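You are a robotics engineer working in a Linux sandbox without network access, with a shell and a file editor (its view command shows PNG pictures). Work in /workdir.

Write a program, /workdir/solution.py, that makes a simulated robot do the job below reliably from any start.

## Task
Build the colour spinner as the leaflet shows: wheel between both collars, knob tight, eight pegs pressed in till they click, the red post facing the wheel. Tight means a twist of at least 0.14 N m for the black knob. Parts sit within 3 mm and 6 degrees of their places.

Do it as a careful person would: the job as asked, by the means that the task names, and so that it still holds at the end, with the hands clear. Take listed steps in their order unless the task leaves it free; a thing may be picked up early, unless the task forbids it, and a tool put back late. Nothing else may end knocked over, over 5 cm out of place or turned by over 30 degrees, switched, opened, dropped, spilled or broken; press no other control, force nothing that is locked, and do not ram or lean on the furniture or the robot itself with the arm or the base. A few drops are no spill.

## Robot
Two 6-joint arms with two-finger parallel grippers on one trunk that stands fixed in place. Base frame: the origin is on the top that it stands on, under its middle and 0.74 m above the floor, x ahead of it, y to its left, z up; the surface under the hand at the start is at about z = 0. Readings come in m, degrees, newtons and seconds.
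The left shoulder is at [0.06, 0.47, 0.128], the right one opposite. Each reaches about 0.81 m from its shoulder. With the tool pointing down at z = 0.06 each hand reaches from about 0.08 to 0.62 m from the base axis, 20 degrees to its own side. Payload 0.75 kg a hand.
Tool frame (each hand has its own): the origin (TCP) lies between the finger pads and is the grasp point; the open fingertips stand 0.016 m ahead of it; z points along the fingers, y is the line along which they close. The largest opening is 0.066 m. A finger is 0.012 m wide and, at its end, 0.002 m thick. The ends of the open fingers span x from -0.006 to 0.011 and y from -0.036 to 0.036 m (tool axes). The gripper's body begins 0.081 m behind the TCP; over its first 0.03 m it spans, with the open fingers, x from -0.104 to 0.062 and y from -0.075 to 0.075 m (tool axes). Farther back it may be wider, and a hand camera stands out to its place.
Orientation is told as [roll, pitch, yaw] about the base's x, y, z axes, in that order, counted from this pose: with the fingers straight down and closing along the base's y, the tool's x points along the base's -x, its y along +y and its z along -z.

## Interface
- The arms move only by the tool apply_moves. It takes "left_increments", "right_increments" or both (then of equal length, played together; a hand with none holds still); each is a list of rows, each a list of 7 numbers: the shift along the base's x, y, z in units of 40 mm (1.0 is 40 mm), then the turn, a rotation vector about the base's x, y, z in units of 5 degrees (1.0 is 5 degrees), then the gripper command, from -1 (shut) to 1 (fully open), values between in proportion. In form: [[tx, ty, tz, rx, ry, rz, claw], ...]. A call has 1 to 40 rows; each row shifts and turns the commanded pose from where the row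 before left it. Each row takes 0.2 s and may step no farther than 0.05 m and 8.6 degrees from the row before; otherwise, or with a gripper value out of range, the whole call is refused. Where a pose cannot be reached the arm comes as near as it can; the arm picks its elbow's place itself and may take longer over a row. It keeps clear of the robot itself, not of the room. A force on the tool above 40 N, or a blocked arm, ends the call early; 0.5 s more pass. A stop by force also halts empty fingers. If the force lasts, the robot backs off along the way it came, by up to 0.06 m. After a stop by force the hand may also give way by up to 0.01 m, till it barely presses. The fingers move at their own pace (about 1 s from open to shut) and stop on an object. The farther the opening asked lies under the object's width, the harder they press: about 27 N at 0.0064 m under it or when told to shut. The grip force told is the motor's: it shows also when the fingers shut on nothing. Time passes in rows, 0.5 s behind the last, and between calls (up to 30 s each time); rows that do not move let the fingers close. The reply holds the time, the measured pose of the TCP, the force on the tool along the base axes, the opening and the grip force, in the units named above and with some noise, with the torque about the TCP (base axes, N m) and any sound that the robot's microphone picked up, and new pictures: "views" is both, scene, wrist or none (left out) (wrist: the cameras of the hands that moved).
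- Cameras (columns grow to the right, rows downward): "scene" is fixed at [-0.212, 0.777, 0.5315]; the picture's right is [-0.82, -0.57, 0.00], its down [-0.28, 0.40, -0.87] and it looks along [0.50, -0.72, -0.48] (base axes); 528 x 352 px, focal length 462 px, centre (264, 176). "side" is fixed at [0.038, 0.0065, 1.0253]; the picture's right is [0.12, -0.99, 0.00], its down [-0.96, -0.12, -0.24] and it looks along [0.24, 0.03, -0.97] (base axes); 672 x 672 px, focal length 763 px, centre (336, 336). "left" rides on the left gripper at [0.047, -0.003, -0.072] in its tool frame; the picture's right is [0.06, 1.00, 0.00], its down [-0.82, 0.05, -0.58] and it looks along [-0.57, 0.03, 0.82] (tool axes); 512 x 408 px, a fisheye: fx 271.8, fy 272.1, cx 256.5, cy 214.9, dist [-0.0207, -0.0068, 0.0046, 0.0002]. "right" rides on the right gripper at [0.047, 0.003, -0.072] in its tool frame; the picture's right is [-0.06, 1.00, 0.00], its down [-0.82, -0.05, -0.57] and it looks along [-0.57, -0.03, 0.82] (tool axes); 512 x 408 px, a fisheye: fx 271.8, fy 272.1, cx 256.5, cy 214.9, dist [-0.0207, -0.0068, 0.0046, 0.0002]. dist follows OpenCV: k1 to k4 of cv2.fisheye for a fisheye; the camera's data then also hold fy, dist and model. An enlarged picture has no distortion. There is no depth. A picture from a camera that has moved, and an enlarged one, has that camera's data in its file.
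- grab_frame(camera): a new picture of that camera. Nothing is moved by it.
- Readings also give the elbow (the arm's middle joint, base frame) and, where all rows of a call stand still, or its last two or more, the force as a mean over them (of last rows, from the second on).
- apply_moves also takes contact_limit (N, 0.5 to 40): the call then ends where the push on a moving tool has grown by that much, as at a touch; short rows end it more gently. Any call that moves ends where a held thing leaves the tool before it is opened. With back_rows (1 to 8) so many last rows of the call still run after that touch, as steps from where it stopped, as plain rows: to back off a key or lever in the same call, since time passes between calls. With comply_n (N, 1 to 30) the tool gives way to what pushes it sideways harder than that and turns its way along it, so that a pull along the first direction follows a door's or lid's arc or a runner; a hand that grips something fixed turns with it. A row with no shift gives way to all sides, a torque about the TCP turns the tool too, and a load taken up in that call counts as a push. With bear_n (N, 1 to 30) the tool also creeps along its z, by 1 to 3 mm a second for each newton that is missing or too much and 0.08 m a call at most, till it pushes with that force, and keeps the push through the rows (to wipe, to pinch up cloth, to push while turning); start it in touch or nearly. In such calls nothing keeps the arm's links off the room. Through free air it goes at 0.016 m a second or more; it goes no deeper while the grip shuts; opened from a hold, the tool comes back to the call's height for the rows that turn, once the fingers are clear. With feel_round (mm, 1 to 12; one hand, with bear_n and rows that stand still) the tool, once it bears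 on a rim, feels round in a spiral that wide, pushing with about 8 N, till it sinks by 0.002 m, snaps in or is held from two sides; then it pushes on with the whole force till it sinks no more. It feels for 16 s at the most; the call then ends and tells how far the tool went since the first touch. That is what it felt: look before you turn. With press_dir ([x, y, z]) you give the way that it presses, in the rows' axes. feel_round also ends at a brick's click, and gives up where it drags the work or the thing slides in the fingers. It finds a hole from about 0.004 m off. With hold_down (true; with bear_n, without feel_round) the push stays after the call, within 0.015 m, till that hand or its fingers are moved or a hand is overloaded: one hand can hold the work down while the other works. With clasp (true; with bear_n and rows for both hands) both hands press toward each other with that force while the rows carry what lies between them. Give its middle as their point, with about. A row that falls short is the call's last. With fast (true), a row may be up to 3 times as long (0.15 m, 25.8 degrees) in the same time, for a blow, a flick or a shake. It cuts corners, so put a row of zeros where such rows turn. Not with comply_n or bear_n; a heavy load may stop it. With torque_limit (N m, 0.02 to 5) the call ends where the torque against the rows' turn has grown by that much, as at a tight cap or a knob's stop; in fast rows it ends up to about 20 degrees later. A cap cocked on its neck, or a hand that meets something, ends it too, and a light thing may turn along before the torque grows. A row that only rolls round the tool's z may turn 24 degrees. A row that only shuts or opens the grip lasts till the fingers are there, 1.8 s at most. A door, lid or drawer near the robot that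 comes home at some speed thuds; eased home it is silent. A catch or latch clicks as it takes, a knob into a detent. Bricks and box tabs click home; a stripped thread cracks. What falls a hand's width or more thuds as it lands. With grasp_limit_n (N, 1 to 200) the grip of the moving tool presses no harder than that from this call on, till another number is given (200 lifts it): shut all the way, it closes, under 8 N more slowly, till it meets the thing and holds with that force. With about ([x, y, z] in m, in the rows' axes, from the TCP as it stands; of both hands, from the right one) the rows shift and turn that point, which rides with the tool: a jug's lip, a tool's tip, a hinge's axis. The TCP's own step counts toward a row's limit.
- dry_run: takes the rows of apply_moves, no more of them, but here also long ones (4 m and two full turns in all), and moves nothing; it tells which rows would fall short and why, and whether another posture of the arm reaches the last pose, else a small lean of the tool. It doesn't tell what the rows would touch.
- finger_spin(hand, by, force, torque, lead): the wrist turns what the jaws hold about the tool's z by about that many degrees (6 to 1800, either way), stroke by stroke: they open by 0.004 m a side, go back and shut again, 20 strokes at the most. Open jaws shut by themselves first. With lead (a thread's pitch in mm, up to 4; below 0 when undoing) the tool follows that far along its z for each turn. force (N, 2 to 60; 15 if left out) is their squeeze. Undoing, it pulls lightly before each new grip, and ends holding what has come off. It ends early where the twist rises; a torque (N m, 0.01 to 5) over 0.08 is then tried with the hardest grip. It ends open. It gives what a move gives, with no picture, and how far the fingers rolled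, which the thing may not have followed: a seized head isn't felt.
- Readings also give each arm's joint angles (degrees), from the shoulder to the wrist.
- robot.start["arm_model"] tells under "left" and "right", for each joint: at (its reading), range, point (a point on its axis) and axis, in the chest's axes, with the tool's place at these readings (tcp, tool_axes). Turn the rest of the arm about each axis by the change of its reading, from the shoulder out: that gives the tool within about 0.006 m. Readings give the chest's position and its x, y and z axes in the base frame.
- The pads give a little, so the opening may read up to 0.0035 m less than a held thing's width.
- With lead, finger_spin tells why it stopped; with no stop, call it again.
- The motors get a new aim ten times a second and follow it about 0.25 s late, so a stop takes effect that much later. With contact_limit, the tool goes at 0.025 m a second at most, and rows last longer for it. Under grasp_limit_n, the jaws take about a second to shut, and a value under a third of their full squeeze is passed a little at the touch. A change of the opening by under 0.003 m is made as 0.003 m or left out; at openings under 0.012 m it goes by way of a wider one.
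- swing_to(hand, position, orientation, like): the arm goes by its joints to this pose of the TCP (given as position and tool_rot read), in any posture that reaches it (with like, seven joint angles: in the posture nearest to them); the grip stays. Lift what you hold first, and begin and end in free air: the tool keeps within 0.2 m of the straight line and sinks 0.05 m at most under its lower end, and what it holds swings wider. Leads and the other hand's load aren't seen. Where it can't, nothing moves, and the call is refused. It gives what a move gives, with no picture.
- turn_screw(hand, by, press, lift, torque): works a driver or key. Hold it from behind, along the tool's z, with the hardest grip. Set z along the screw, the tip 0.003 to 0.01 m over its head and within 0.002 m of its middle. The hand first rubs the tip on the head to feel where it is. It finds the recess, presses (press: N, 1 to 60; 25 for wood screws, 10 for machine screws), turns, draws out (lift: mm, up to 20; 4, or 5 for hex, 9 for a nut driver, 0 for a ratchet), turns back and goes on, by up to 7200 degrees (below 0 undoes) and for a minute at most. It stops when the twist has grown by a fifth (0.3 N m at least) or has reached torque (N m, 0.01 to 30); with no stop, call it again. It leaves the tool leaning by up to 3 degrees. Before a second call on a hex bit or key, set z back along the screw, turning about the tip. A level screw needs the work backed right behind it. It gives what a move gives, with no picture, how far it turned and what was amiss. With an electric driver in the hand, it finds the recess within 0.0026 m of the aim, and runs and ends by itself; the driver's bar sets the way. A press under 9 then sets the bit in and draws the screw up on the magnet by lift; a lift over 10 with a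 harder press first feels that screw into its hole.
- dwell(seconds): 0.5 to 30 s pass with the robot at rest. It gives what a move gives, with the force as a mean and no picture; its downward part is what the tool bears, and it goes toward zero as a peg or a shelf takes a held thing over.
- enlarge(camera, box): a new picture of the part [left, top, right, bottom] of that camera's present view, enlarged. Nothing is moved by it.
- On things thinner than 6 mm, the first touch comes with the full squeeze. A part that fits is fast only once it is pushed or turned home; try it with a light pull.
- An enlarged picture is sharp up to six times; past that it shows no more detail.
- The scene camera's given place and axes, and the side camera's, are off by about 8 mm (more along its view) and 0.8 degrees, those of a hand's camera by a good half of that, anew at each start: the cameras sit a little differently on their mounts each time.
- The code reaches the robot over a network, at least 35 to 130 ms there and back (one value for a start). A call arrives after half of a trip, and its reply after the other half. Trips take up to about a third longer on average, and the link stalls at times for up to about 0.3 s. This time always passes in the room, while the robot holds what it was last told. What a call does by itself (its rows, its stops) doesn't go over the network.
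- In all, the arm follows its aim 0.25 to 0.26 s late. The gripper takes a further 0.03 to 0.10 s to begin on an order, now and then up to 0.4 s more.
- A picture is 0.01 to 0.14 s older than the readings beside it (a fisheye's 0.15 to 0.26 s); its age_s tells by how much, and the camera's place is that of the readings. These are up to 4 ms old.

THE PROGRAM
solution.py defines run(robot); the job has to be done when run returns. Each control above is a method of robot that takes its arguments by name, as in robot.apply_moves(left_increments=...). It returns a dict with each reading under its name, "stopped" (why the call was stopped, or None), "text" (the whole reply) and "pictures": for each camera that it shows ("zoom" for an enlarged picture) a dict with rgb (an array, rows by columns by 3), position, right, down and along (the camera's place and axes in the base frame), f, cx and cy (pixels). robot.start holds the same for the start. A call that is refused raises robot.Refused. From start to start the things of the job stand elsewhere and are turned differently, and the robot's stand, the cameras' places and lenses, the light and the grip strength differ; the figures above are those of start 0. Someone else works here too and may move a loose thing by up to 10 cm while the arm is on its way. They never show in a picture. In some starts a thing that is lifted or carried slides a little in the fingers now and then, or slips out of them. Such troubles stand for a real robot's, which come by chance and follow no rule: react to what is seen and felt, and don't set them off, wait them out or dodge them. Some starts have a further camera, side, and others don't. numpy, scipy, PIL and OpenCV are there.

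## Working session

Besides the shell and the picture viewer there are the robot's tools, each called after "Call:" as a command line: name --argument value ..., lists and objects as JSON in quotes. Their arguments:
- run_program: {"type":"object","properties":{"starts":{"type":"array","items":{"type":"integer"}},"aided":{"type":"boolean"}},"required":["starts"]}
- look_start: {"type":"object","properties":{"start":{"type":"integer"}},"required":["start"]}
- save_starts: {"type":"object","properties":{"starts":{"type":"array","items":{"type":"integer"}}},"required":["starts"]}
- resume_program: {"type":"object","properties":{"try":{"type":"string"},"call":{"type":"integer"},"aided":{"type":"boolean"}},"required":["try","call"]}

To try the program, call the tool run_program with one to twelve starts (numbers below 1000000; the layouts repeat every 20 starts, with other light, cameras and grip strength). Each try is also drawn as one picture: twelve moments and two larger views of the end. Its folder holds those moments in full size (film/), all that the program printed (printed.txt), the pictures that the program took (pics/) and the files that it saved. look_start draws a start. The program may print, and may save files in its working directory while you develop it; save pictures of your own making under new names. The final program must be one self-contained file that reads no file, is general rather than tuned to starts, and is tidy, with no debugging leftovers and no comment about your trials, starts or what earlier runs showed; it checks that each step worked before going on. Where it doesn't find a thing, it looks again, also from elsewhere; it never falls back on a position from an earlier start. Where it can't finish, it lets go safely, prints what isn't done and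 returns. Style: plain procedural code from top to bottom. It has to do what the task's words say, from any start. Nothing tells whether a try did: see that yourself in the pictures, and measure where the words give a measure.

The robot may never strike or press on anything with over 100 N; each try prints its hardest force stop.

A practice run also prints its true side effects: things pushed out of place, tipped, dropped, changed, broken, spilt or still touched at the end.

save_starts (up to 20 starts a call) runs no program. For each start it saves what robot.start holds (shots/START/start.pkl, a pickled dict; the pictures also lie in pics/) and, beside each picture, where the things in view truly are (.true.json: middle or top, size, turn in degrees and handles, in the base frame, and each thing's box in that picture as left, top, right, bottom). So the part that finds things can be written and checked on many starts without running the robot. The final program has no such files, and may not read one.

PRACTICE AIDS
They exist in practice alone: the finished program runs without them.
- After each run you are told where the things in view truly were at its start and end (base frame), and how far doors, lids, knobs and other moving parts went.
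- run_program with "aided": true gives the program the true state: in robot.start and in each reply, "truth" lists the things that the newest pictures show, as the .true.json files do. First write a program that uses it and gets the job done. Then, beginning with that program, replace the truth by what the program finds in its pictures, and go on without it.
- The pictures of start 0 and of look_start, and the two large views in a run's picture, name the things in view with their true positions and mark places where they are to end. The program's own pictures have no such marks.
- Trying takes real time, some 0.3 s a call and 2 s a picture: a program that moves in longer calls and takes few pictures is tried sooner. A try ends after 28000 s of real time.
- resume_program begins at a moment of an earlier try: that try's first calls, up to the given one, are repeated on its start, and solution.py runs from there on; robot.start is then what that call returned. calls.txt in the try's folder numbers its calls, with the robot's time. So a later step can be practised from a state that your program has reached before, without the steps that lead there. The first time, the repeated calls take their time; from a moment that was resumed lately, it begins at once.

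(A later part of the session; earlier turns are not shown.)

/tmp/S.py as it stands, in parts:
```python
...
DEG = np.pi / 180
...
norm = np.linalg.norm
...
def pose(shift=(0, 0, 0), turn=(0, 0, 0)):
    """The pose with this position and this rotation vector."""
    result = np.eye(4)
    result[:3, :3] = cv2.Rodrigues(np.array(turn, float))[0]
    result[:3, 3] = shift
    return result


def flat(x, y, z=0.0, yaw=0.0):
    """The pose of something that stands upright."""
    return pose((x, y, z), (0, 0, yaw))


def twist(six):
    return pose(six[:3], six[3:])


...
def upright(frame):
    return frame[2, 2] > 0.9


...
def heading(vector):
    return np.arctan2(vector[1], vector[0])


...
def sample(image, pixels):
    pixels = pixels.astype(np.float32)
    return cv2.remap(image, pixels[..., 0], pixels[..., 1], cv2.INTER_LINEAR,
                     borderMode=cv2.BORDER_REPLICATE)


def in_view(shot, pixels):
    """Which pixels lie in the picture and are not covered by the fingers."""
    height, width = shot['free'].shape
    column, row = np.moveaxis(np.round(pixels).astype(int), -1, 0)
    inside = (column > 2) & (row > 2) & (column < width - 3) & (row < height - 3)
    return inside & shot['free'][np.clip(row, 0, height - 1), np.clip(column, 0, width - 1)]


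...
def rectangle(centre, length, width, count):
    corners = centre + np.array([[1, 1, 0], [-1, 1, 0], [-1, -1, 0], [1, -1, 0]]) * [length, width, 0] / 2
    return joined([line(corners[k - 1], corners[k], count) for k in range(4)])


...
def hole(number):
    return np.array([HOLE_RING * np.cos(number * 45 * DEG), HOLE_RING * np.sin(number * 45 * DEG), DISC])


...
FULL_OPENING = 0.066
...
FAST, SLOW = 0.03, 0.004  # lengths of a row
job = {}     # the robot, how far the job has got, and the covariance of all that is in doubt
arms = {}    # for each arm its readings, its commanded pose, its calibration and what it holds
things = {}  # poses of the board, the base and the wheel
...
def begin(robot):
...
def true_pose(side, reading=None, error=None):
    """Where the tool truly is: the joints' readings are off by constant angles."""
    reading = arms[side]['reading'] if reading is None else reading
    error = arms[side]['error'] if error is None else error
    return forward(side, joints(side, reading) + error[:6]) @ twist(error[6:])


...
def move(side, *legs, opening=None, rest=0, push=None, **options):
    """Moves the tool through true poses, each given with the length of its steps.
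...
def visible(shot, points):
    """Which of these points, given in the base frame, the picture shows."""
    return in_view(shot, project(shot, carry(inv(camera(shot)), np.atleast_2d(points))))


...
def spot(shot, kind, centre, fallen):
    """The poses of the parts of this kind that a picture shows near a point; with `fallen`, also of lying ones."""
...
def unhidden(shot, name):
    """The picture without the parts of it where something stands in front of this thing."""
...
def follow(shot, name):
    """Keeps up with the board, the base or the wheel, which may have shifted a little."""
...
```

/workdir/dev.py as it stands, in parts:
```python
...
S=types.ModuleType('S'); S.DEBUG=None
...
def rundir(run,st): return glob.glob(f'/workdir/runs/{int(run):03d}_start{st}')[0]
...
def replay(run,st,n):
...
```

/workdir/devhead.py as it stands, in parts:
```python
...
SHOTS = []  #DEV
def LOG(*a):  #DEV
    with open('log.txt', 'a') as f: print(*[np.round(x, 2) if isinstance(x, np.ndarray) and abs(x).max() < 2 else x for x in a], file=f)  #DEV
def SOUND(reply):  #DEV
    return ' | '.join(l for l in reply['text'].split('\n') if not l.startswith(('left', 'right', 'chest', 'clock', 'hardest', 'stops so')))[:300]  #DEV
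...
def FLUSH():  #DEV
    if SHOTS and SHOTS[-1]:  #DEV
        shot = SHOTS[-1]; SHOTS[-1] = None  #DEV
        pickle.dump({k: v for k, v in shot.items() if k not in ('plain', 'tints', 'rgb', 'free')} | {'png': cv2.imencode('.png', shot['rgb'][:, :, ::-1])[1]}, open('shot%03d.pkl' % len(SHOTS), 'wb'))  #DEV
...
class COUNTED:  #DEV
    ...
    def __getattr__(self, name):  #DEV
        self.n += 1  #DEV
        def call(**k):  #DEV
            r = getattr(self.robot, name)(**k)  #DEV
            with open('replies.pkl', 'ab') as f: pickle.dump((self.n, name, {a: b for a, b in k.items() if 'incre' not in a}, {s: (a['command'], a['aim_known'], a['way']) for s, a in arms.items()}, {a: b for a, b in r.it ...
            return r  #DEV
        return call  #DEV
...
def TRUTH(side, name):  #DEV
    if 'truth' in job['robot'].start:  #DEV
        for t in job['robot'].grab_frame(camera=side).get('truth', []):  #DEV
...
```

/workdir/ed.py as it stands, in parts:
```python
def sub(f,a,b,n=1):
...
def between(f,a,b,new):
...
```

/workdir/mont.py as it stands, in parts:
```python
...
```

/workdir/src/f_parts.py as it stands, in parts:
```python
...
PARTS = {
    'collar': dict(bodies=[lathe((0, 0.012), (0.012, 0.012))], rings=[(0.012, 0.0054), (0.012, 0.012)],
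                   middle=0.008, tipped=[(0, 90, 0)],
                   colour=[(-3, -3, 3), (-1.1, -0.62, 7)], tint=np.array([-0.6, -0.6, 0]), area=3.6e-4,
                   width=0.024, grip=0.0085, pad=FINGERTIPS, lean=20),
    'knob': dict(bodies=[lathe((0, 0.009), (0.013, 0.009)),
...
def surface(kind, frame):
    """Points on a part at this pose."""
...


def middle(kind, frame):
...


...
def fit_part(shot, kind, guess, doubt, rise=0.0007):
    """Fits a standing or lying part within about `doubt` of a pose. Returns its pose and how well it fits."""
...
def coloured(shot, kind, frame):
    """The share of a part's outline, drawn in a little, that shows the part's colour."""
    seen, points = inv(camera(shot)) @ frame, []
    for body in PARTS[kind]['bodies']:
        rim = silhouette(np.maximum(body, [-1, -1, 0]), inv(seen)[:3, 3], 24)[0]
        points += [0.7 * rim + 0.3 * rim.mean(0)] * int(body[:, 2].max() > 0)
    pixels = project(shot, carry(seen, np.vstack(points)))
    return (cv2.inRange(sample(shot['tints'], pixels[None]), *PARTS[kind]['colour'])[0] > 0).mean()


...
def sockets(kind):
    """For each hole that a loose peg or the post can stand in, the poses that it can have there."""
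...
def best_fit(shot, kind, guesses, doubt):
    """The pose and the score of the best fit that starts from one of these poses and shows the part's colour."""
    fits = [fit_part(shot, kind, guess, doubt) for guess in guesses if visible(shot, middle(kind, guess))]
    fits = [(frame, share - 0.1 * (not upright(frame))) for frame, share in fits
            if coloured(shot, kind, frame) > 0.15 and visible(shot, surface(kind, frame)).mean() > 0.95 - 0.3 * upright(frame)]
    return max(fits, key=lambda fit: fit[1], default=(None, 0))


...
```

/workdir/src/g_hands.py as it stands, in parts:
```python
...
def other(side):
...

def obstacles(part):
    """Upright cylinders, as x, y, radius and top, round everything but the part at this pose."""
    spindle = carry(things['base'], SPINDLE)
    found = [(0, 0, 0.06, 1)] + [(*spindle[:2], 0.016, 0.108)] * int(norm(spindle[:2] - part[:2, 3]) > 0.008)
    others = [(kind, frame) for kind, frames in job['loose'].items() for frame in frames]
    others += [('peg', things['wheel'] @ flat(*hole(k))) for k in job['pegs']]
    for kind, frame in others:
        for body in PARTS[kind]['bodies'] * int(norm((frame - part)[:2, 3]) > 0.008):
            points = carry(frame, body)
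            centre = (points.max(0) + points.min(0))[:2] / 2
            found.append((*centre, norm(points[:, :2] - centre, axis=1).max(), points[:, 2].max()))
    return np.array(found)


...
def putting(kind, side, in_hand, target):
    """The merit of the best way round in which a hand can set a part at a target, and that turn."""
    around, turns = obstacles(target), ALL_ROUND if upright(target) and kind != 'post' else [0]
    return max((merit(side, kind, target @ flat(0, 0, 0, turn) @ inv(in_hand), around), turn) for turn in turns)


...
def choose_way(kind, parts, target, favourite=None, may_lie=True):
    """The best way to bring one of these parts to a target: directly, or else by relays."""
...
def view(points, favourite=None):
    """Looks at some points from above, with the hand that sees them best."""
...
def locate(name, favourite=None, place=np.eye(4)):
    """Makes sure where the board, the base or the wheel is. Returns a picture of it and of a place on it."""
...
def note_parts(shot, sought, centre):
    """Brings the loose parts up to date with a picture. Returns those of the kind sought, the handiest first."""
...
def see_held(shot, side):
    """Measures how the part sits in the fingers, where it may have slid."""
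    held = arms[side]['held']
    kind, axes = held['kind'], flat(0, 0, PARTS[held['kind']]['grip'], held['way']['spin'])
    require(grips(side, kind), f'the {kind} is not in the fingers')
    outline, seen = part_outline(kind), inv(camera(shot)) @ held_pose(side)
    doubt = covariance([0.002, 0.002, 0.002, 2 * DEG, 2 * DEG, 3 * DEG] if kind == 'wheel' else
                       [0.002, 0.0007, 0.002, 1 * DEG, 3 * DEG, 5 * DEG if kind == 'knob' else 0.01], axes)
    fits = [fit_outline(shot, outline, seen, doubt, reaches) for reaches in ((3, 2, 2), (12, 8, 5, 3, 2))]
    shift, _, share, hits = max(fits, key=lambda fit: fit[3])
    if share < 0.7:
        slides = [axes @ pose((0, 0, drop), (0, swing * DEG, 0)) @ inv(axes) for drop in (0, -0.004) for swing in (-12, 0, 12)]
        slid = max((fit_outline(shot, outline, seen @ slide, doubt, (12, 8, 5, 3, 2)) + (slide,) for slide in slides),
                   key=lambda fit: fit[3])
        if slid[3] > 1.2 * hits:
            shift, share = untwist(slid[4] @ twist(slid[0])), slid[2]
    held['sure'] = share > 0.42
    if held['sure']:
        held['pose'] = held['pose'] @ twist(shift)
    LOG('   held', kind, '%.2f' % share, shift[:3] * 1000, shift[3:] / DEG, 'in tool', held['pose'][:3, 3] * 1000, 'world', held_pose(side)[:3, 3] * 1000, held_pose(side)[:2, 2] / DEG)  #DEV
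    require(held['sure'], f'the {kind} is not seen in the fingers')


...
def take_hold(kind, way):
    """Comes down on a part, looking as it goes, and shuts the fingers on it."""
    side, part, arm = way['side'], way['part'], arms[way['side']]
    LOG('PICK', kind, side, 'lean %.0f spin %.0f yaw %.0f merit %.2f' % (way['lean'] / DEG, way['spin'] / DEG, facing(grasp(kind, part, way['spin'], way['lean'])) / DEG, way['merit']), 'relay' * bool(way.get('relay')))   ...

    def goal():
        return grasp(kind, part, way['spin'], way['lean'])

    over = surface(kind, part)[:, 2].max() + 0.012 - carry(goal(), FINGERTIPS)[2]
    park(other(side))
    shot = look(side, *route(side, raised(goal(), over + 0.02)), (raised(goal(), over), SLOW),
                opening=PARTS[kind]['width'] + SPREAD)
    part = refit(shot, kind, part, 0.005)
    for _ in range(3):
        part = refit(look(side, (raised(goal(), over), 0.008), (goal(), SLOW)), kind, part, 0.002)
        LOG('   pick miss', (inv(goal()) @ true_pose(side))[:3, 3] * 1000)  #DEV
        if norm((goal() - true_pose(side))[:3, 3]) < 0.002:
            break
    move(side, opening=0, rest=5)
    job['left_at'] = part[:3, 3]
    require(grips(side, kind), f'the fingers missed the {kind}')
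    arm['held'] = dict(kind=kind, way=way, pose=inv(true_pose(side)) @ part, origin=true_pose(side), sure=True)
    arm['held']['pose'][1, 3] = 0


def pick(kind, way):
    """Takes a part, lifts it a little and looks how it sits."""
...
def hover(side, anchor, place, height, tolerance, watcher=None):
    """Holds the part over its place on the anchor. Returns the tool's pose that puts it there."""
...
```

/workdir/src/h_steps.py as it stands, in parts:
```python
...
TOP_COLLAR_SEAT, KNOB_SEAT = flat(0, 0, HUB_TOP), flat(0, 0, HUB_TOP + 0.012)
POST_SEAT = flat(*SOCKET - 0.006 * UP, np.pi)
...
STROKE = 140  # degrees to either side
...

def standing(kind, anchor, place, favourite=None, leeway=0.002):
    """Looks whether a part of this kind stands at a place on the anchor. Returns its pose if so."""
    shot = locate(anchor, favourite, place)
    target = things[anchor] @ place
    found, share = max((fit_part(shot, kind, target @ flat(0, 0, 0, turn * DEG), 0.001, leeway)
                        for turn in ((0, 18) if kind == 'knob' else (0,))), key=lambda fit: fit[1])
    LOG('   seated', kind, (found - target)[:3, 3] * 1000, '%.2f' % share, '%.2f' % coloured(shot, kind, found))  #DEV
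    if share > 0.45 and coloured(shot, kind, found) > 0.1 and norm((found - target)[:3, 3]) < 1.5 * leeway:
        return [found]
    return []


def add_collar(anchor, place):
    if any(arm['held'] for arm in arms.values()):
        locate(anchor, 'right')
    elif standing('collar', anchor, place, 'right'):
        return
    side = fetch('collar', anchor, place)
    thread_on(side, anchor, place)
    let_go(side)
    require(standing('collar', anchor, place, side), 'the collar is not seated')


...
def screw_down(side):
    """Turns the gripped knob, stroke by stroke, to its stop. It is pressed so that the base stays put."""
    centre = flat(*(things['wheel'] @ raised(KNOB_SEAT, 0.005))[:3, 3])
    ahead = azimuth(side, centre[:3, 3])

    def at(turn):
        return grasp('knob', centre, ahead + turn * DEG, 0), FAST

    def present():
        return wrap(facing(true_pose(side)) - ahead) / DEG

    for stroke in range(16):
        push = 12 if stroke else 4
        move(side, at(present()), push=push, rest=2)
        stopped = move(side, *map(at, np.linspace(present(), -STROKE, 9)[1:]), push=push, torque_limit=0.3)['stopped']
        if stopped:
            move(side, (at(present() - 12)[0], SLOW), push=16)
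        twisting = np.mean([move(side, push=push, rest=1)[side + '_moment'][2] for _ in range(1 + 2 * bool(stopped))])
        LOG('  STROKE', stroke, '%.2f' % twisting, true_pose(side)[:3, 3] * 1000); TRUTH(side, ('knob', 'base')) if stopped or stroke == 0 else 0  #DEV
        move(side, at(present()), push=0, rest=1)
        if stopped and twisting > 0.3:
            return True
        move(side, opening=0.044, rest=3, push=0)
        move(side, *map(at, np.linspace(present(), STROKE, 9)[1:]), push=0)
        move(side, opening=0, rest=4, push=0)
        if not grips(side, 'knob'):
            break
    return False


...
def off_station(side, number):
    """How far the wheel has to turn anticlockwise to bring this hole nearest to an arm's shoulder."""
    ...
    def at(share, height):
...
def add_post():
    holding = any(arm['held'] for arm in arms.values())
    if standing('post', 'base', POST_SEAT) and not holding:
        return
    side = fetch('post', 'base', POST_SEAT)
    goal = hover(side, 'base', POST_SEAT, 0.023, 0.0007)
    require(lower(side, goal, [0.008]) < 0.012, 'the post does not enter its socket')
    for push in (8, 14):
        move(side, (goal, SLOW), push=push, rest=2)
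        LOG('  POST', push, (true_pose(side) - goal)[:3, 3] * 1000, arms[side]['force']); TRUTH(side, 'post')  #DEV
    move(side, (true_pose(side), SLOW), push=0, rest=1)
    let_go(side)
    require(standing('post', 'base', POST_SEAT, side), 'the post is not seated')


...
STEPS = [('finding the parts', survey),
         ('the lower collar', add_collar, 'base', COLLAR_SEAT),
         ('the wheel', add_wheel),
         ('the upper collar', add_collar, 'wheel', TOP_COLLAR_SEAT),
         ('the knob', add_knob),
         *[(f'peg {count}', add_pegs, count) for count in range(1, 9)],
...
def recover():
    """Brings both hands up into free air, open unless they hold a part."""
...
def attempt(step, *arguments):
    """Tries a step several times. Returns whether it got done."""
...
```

```bash
cd /workdir; cp -r src src_v024; cat ed.py; cat > e1.py <<'E'
from ed import *
F,G,H='src/f_parts.py','src/g_hands.py','src/h_steps.py'
sub(F,'''    return (cv2.inRange(sample(shot['tints'], pixels[None]), *PARTS[kind]['colour'])[0] > 0).mean()''',
'''    matching, shown = cv2.inRange(sample(shot['tints'], pixels[None]), *PARTS[kind]['colour'])[0] > 0, in_view(shot, pixels)
    return (matching & shown).sum() / max(shown.sum(), 0.4 * len(shown))''')
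sub(F,'''            if coloured(shot, kind, frame) > 0.15 and visible(shot, surface(kind, frame)).mean() > 0.95 - 0.3 * upright(frame)]''',
'''            if coloured(shot, kind, frame) > (0.6 if kind == 'post' else 0.15)
            and visible(shot, surface(kind, frame)).mean() > (0.95 if not upright(frame) else 0.3 if kind == 'post' else 0.65)]''')
sub(G,'''def obstacles(part):
    """Upright cylinders, as x, y, radius and top, round everything but the part at this pose."""''',
'''def obstacles(kind, part):
    """Upright cylinders, as x, y, radius and top, round everything but the part at this pose.

    A post that has not been made out counts as standing on the board, facing all ways.
    """''')
sub(G,'''    others = [(kind, frame) for kind, frames in job['loose'].items() for frame in frames]
''','''    others = [(name, frame) for name, frames in job['loose'].items() for frame in frames]
    others += [('post', frame) for frame in sockets('post')[0] if kind != 'post' and not job['loose']['post']]
''')
sub(G,'''    for kind, frame in others:
        for body in PARTS[kind]['bodies']''','''    for name, frame in others:
        for body in PARTS[name]['bodies']''')
sub(G,'obstacles(part)','obstacles(kind, part)'); sub(G,'obstacles(target)','obstacles(kind, target)')
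sub(G,'''        if slid[3] > 1.2 * hits:''','''        if slid[2] > 0.75 and slid[3] > 1.2 * hits:''')
sub(G,'''    held['sure'] = share > 0.42
    if held['sure']:
        held['pose'] = held['pose'] @ twist(shift)
''','''    held.update(sure=share > 0.42, clearest=max(held['clearest'], share))
    if held['sure'] and share > 0.78 * held['clearest']:
        held['pose'] = held['pose'] @ twist(shift)
''')
sub(G,"origin=true_pose(side), sure=True)","origin=true_pose(side), sure=True, clearest=0)")
between(H,'def standing(','def add_collar','''def standing(kind, anchor, place, side, leeway=0.002):
    """Looks whether a part of this kind stands at a place on the anchor; in doubt, with both hands. Returns its pose if so."""
    for favourite in (side, other(side)):
        shot = locate(anchor, favourite, place)
        target = things[anchor] @ place
        found, share = max((fit_part(shot, kind, target @ flat(0, 0, 0, turn * DEG), 0.001, leeway)
                            for turn in ((0, 18) if kind == 'knob' else (0,))), key=lambda fit: fit[1])
        score = (share + coloured(shot, kind, found)) * (norm((found - target)[:3, 3]) < 1.5 * leeway)
        LOG('   seated', kind, (found - target)[:3, 3] * 1000, '%.2f' % share, '%.2f' % coloured(shot, kind, found))  #DEV
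        if abs(score - 0.65) > 0.15:
            break
    return [found] * int(score > 0.65)


''')
sub(H,"standing('post', 'base', POST_SEAT) and","standing('post', 'base', POST_SEAT, 'right') and")
between(H,'''        if stopped:
            move(side, (at(present() - 12)''','''        move(side, opening=0.044''','''        if stopped:
            twisting = [move(side, *legs, push=16, rest=1)[side + '_moment'][2] for legs in ([(at(present() - 12)[0], SLOW)], [])]
            LOG('  STROKE', stroke, twisting, true_pose(side)[:3, 3] * 1000); TRUTH(side, ('knob', 'base'))  #DEV
            move(side, at(present()), push=0, rest=1)
            return 'torque' in stopped and np.mean(twisting) > 0.25
        move(side, at(present()), push=0, rest=1)
''')
E
python3 e1.py && sed -n '/^def screw_down/,/^def add_knob/p' src/h_steps.py
```

```text
def sub(f,a,b,n=1):
    f='/workdir/src/'+f; s=open(f).read(); assert s.count(a)>=1,(f,a); open(f,'w').write(s.replace(a,b) if n==0 else s.replace(a,b,n))
def between(f,a,b,new):
    f='/workdir/src/'+f; s=open(f).read(); i=s.index(a); j=s.index(b,i); open(f,'w').write(s[:i]+new+s[j:])Traceback (most recent call last):
  File "/workdir/e1.py", line 3, in <module>
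    sub(F,'''    return (cv2.inRange(sample(shot['tints'], pixels[None]), *PARTS[kind]['colour'])[0] > 0).mean()''',
    ~~~^^^^^^^^^^^^^^^^^^^^^^^^^^^^^^^^^^^^^^^^^^^^^^^^^^^^^^^^^^^^^^^^^^^^^^^^^^^^^^^^^^^^^^^^^^^^^^^^^^^^^^^^^^^^^
    '''    matching, shown = cv2.inRange(sample(shot['tints'], pixels[None]), *PARTS[kind]['colour'])[0] > 0, in_view(shot, pixels)
    ^^^^^^^^^^^^^^^^^^^^^^^^^^^^^^^^^^^^^^^^^^^^^^^^^^^^^^^^^^^^^^^^^^^^^^^^^^^^^^^^^^^^^^^^^^^^^^^^^^^^^^^^^^^^^^^^^^^^^^^^^^^^^^^
        return (matching & shown).sum() / max(shown.sum(), 0.4 * len(shown))''')
        ^^^^^^^^^^^^^^^^^^^^^^^^^^^^^^^^^^^^^^^^^^^^^^^^^^^^^^^^^^^^^^^^^^^^^^^^
  File "/workdir/ed.py", line 2, in sub
    f='/workdir/src/'+f; s=open(f).read(); assert s.count(a)>=1,(f,a); open(f,'w').write(s.replace(a,b) if n==0 else s.replace(a,b,n))
                           ~~~~^^^
FileNotFoundError: [Errno 2] No such file or directory: '/workdir/src/src/f_parts.py'
```

```bash
cd /workdir; sed -i "s#'src/f_parts.py','src/g_hands.py','src/h_steps.py'#'f_parts.py','g_hands.py','h_steps.py'#" e1.py; python3 e1.py && sed -n '/^def screw_down/,/^def add_knob/p' src/h_steps.py; cat t31.py; cat fake.py | head -70
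```

```text
def screw_down(side):
    """Turns the gripped knob, stroke by stroke, to its stop. It is pressed so that the base stays put."""
    centre = flat(*(things['wheel'] @ raised(KNOB_SEAT, 0.005))[:3, 3])
    ahead = azimuth(side, centre[:3, 3])

    def at(turn):
        return grasp('knob', centre, ahead + turn * DEG, 0), FAST

    def present():
        return wrap(facing(true_pose(side)) - ahead) / DEG

    for stroke in range(16):
        push = 12 if stroke else 4
        move(side, at(present()), push=push, rest=2)
        stopped = move(side, *map(at, np.linspace(present(), -STROKE, 9)[1:]), push=push, torque_limit=0.3)['stopped']
        if stopped:
            twisting = [move(side, *legs, push=16, rest=1)[side + '_moment'][2] for legs in ([(at(present() - 12)[0], SLOW)], [])]
            LOG('  STROKE', stroke, twisting, true_pose(side)[:3, 3] * 1000); TRUTH(side, ('knob', 'base'))  #DEV
            move(side, at(present()), push=0, rest=1)
            return 'torque' in stopped and np.mean(twisting) > 0.25
        move(side, at(present()), push=0, rest=1)
        move(side, opening=0.044, rest=3, push=0)
        move(side, *map(at, np.linspace(present(), STROKE, 9)[1:]), push=0)
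        move(side, opening=0, rest=4, push=0)
        if not grips(side, 'knob'):
            break
    return False


def add_knob():
# spot() on the stored board views; knob on the empty stud; peg holes
from dev import *
import re,time
S.DEBUG=None
for st in (1,2,3,4,5,8,10,11,14,17):
    L=open(rundir(23,st)+'/log.txt').read(); n=0
    for p in L.split('SHOT ')[1:]:
        if '   spot' in p and 'see board' in p:
            n+=1
            if n%3!=1: continue
            sh=replay(23,st,int(p.split()[0])); S.LOG=lambda *a:0; S.job['bare']=set()
            ok=S.follow(sh,'board'); old={k:len(re.findall('spot '+k,p)) for k in S.job['loose']}
            out=[]; S.LOG=lambda *a: out.append(a); t=time.time()
            new={k:len(S.spot(sh,k,S.things['board'][:3,3],True)) for k in S.job['loose']}
            print(st,p.split()[0],ok,'same' if old==new else (old,new),'%.1f'%(time.time()-t),[(a[1],a[4].split(' ',1)[1],int(a[3][2]>.9)) for a in out if float(a[4].split()[1])<0.75 or float(a[4].split()[3])<0.5 or a[3][2]<.9])
# kinematic stand-in for the robot, to catch plain programming errors
from dev import *
class Fake:
    class Refused(Exception): pass
    def __init__(s): s.n=0; s.start={}; s.rows=0
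    def reply(s,text=''):
        r=dict(text=text,stopped=None,clock=s.rows*.2)
        for side,a in S.arms.items():
            q=joints(side,a['command']); sag,fr=slack(q); q=q+sag-a['way']*fr-a['bias']; T=forward(side,q)
            r.update({side+'_position':T[:3,3],side+'_tool_rot':Rotation.from_matrix((T@FINGERS_DOWN)[:3,:3]).as_euler('xyz',degrees=True),side+'_grip_width':max(a['asked'],s.width),side+'_grip_force':0,side+'_joint angles':q/DEG,side+'_contact_force':[0,0,0],side+'_moment':[0,0,0.5]})
        return r
    def apply_moves(s,**k):
        rows=np.array(k.get('left_increments') or k.get('right_increments')); assert len(rows)<=40 and norm(rows[:,:3],axis=1).max()<=1.25 and norm(rows[:,3:6],axis=1).max()<=1.72; s.rows+=len(rows)+2.5; s.n+=1
        r=s.reply(s.text)
        if 'torque_limit' in k: r['stopped']='torque'
        return r
    def swing_to(s,**k): return s.reply()
    width=0.0115; text='heard: snap'
def setup(run,st,done,quiet=True):
    sh=replay(run,st,1); lens={key: sh[key] for key in ('f', 'fy', 'cx', 'cy', 'dist', 'free')}
    for f in sorted(glob.glob(rundir(run,st)+'/state*.pkl')):
        j,a,t,n=pickle.load(open(f,'rb'))
        if j['done']==done: break
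    S.job.update(j,robot=Fake(),bare=set(),left_at=None,snapped=False,loose={k:[] for k in ('collar','knob','peg','post')}); S.arms.update(a); S.things.update(t)
    for a in S.arms.values(): a['lens']=lens
    S.SOUND=lambda r:''; S.TRUTH=lambda *a:0; S.CHECK=print
    S.LOG=lambda *a: None if quiet and a[0].startswith(('  move','  PRESS','  LAND','   hover','   pick')) else print(*a)
    S.look=lambda side,*legs,opening=None: (S.move(side,*legs,opening=opening,rest=3),{'side':side})[1]
    S.follow=lambda *a:True; S.see_held=lambda *a:None; S.refit=lambda shot,kind,part,d:part; S.count_sectors=lambda *a:0; S.unhidden=lambda s,n:s
    S.visible=lambda s,p:np.ones(1,bool); S.grips=lambda *a:True; S.count_pegs=lambda side:S.locate('wheel',side)
    B=S.things['board']
    W={'peg':[B@flat(*p) for p in PEG_PLACES],'collar':[B@flat(x,0.05,BOARD_TOP) for x in (-0.03,0.024)],'knob':[B@flat(0.082,0.05,BOARD_TOP)],'post':[B@flat(*POST_PLACE,90*DEG)]}
    for k in W: W[k]=[flat(*f[:3,3],heading(f[:,0])) for f in W[k]]
    S.spot=lambda shot,kind,c,h: list(W[kind])
    if not hasattr(S,'pick0'): S.pick0,S.let0=S.pick,S.let_go
    def pick(kind,way):
        if kind in W: W[kind][:]=[f for f in W[kind] if f is not way['part']]
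        S.pick0(kind,way)
    def let_go(side,*a):
        h=S.arms[side]['held']
        if h and h['way'].get('relay'): f=S.held_pose(side); W[h['kind']].append(flat(*f[:3,3],heading(f[:,0])))
        S.let0(side,*a)
    S.pick,S.let_go=pick,let_go
    flip=[0]
    def standing(kind,anchor,place,fav=None,leeway=0):
        S.locate(anchor,fav,place); flip[0]^=1; return [] if flip[0] else [1]
    S.standing=standing
    return W
```

```bash
cd /workdir; cat > t41.py <<'E'
from dev import *
import re
S.DEBUG=None
for st in (0,5,6,7,9,12,13,14,15,17,18,19):
    L=open(rundir(24,st)+'/log.txt',errors='ignore').read(); res=[]
    for p in L.split('SHOT ')[1:]:
        if '   spot' in p and 'see board' in p and len(res)<9:
            sh=replay(24,st,int(p.split()[0])); S.LOG=lambda *a:0
            S.follow(sh,'board'); f=S.spot(S.unhidden(sh,'wheel'),'post',S.things['board'][:3,3],False)
            res.append(','.join('%s%.0f'%('' if abs(x[2,3]-.014)<.004 else 'BASE',heading(x[:,0])/DEG) for x in f) or '-')
    print(st,res)
E
timeout 500 python3 t41.py 2>&1 | head -20
```

```text
0 ['0', '4', '4', '4', '2', '3', '3', '4', '3']
5 ['85', '-4', '86', '-3', '86', '-3', '86', '-4', '-3']
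6 ['-0', '3', '3', '3', '3', '3', '2', '1', '3']
7 ['6', '6', '6', '6', '6', '6', '6', '5', '5']
9 ['2', '2', '2', '1', '1', '2', '2', '2', '1']
12 ['-2', '-2']
13 ['0', '0', '0', '-0', '0', '0', '-', '-', '-']
14 ['2', '3', '3', '1', '1', '1', '3', '3', '0']
15 ['2', '1', '-', '-', '-', '-', '-', '-', '-']
17 ['1', '0', '1', '1', '1', '0', '1', '0', '1']
18 ['1', '-0', '-0', '0', '0', '-1', '-0', '0']
19 ['1', '3', '3', '3', '3', '3', '3', '3', '3']
```

```bash
cd /workdir; cat > e2.py <<'E'
from ed import *
F,G,H='f_parts.py','g_hands.py','h_steps.py'
between(F,'def best_fit','def spot','''def best_fit(shot, kind, guesses, doubt):
    """The pose and the score of the best fit that starts from one of these poses and shows the part's colour."""
    fits = [(None, 0)]
    for frame, share in (fit_part(shot, kind, guess, doubt) for guess in guesses if visible(shot, middle(kind, guess))):
        hidden = 1 - visible(shot, surface(kind, frame)).mean()
        if hidden < (0.05 if not upright(frame) else 0.7 if kind == 'post' else 0.35) and (
                coloured(shot, kind, frame) > (0.6 if kind == 'post' else 0.15)):
            fits.append((frame, share - 0.1 * (not upright(frame)) - 0.3 * hidden))
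    return max(fits, key=lambda fit: fit[1])


''')
E
python3 e2.py; timeout 500 python3 t41.py 2>&1 | head -20
cat > drop.py <<'E'


class DROPPING(COUNTED):  #DEV
    plan = None  #DEV
    def apply_moves(self, **k):  #DEV
        side = 'left' if 'left_increments' in k else 'right'; call = COUNTED.__getattr__(self, 'apply_moves')  #DEV
        if self.plan is not None and arms[side]['held'] and k[side + '_increments'][0][6] < -0.99 and 'bear_n' not in k:  #DEV
            rows = k[side + '_increments']  #DEV
            if self.plan < len(rows):  #DEV
                n, self.plan = self.plan, None; wide = min(1, 2 * (arms[side]['opening'] + 0.012) / FULL_OPENING - 1)  #DEV
                rows = rows[:n] + [r[:6] + [wide] for r in (rows + [[0] * 7] * 3)[n:n + 3]] + [[0] * 6 + [wide]] * 3 + [[0] * 6 + [-1]] * 4  #DEV
                while len(rows) > 40: call(**{side + '_increments': rows[:40]}); rows = rows[40:]  #DEV
                r = dict(call(**{side + '_increments': rows})); r['stopped'] = 'DROPPED'  #DEV
                LOG('DROP', arms[side]['held']['kind'], r[side + '_position'], SOUND(r)); return r  #DEV
            self.plan -= len(rows)  #DEV
        return call(**k)  #DEV
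def ALLTRUTH(*cameras):  #DEV
    out = []  #DEV
    for c in cameras:  #DEV
        for t in job['robot'].grab_frame(camera=c).get('truth', []):  #DEV
            if not any(t['name'] == o['name'] and norm(np.subtract(t['centre'], o['centre'])) < 0.002 for o in out): out.append(t)  #DEV
    return out  #DEV
E
cat drop.py > x10.py; cat >> x10.py <<'E'


def run(robot):
    begin(robot); R = job['robot'] = DROPPING(robot); rng = np.random.default_rng(int(abs(robot.start['left_position'][0]) * 1e6 + robot.start['pictures']['left']['rgb'].sum()))
    for step in STEPS[:3]:
        attempt(*step[1:]); job.update(done=job['done'] + 1, left_at=None)
    log = []
    for kind, anchor, place, height, span in [('collar', 'wheel', TOP_COLLAR_SEAT, 0.03, 60), ('knob', 'wheel', KNOB_SEAT, 0.018, 60)] + [('peg', 'wheel', None, 0.018, 60)] * 8 + [('post', 'base', POST_SEAT, 0.023, 60)]:
        try:
            recover(); locate('wheel', 'right'); job['left_at'] = None
            if place is None:
                number = min(range(8), key=lambda k: abs(off_station('right', k))); place = flat(*hole(number), number * 45 * DEG)
            before = ALLTRUTH('scene', 'right')
            parts = [p for p in note_parts(locate('board'), kind, things['board'][:3, 3]) if upright(p)]
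            way = choose_way(kind, parts, things[anchor] @ place, 'right' if kind == 'peg' else None)
            if way['merit'] < -0.1: continue
            side = way['side']; pick(kind, way); R.plan = int(rng.integers(0, 34)); plan = R.plan
            if way['relay']: anchor, place = way['relay']
            arms[side]['held']['turn'] = putting(kind, side, arms[side]['held']['pose'], things[anchor] @ place)[1]
            for _ in range(5): hover(side, anchor, place, height, 0.001)
        except Trouble as t:
            LOG('TROUBLE', t)
            if R.plan is not None: R.plan = None; attempt(clear_hands); continue
            try:
                recover(); at = job['left_at']; shot = view(rectangle(at * [1, 1, 0], 0.18, 0.22, 6)[0]); n = len(SHOTS)
                after = ALLTRUTH('scene', shot['side']); log.append((kind, plan, at, before, after, n, copy.deepcopy(things)))
                pickle.dump(log, open('drops.pkl', 'wb'))
            except Trouble as t: LOG('TROUBLE', t)
    FLUSH()
import copy
E
./build.sh x10.py && echo built
```

```text
0 ['0', '4', '4', '4', '2', '3', '3', '4', '3']
5 ['-4', '-4', '86', '-3', '86', '-3', '86', '-4', '-3']
6 ['-0', '3', '3', '3', '3', '3', '2', '1', '3']
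7 ['6', '6', '6', '6', '6', '6', '6', '5', '5']
9 ['2', '2', '2', '1', '1', '2', '2', '2', '1']
12 ['-2', '-2']
13 ['0', '0', '0', '-0', '0', '0', '-', '-', '-']
14 ['2', '3', '3', '1', '1', '1', '3', '3', '0']
15 ['2', '1', '-', '-', '-', '-', '-', '-', '-']
17 ['1', '0', '1', '1', '1', '0', '1', '0', '1']
18 ['1', '-0', '-0', '0', '0', '-1', '-0', '0']
19 ['1', '3', '3', '3', '3', '3', '3', '3', '3']
built
```

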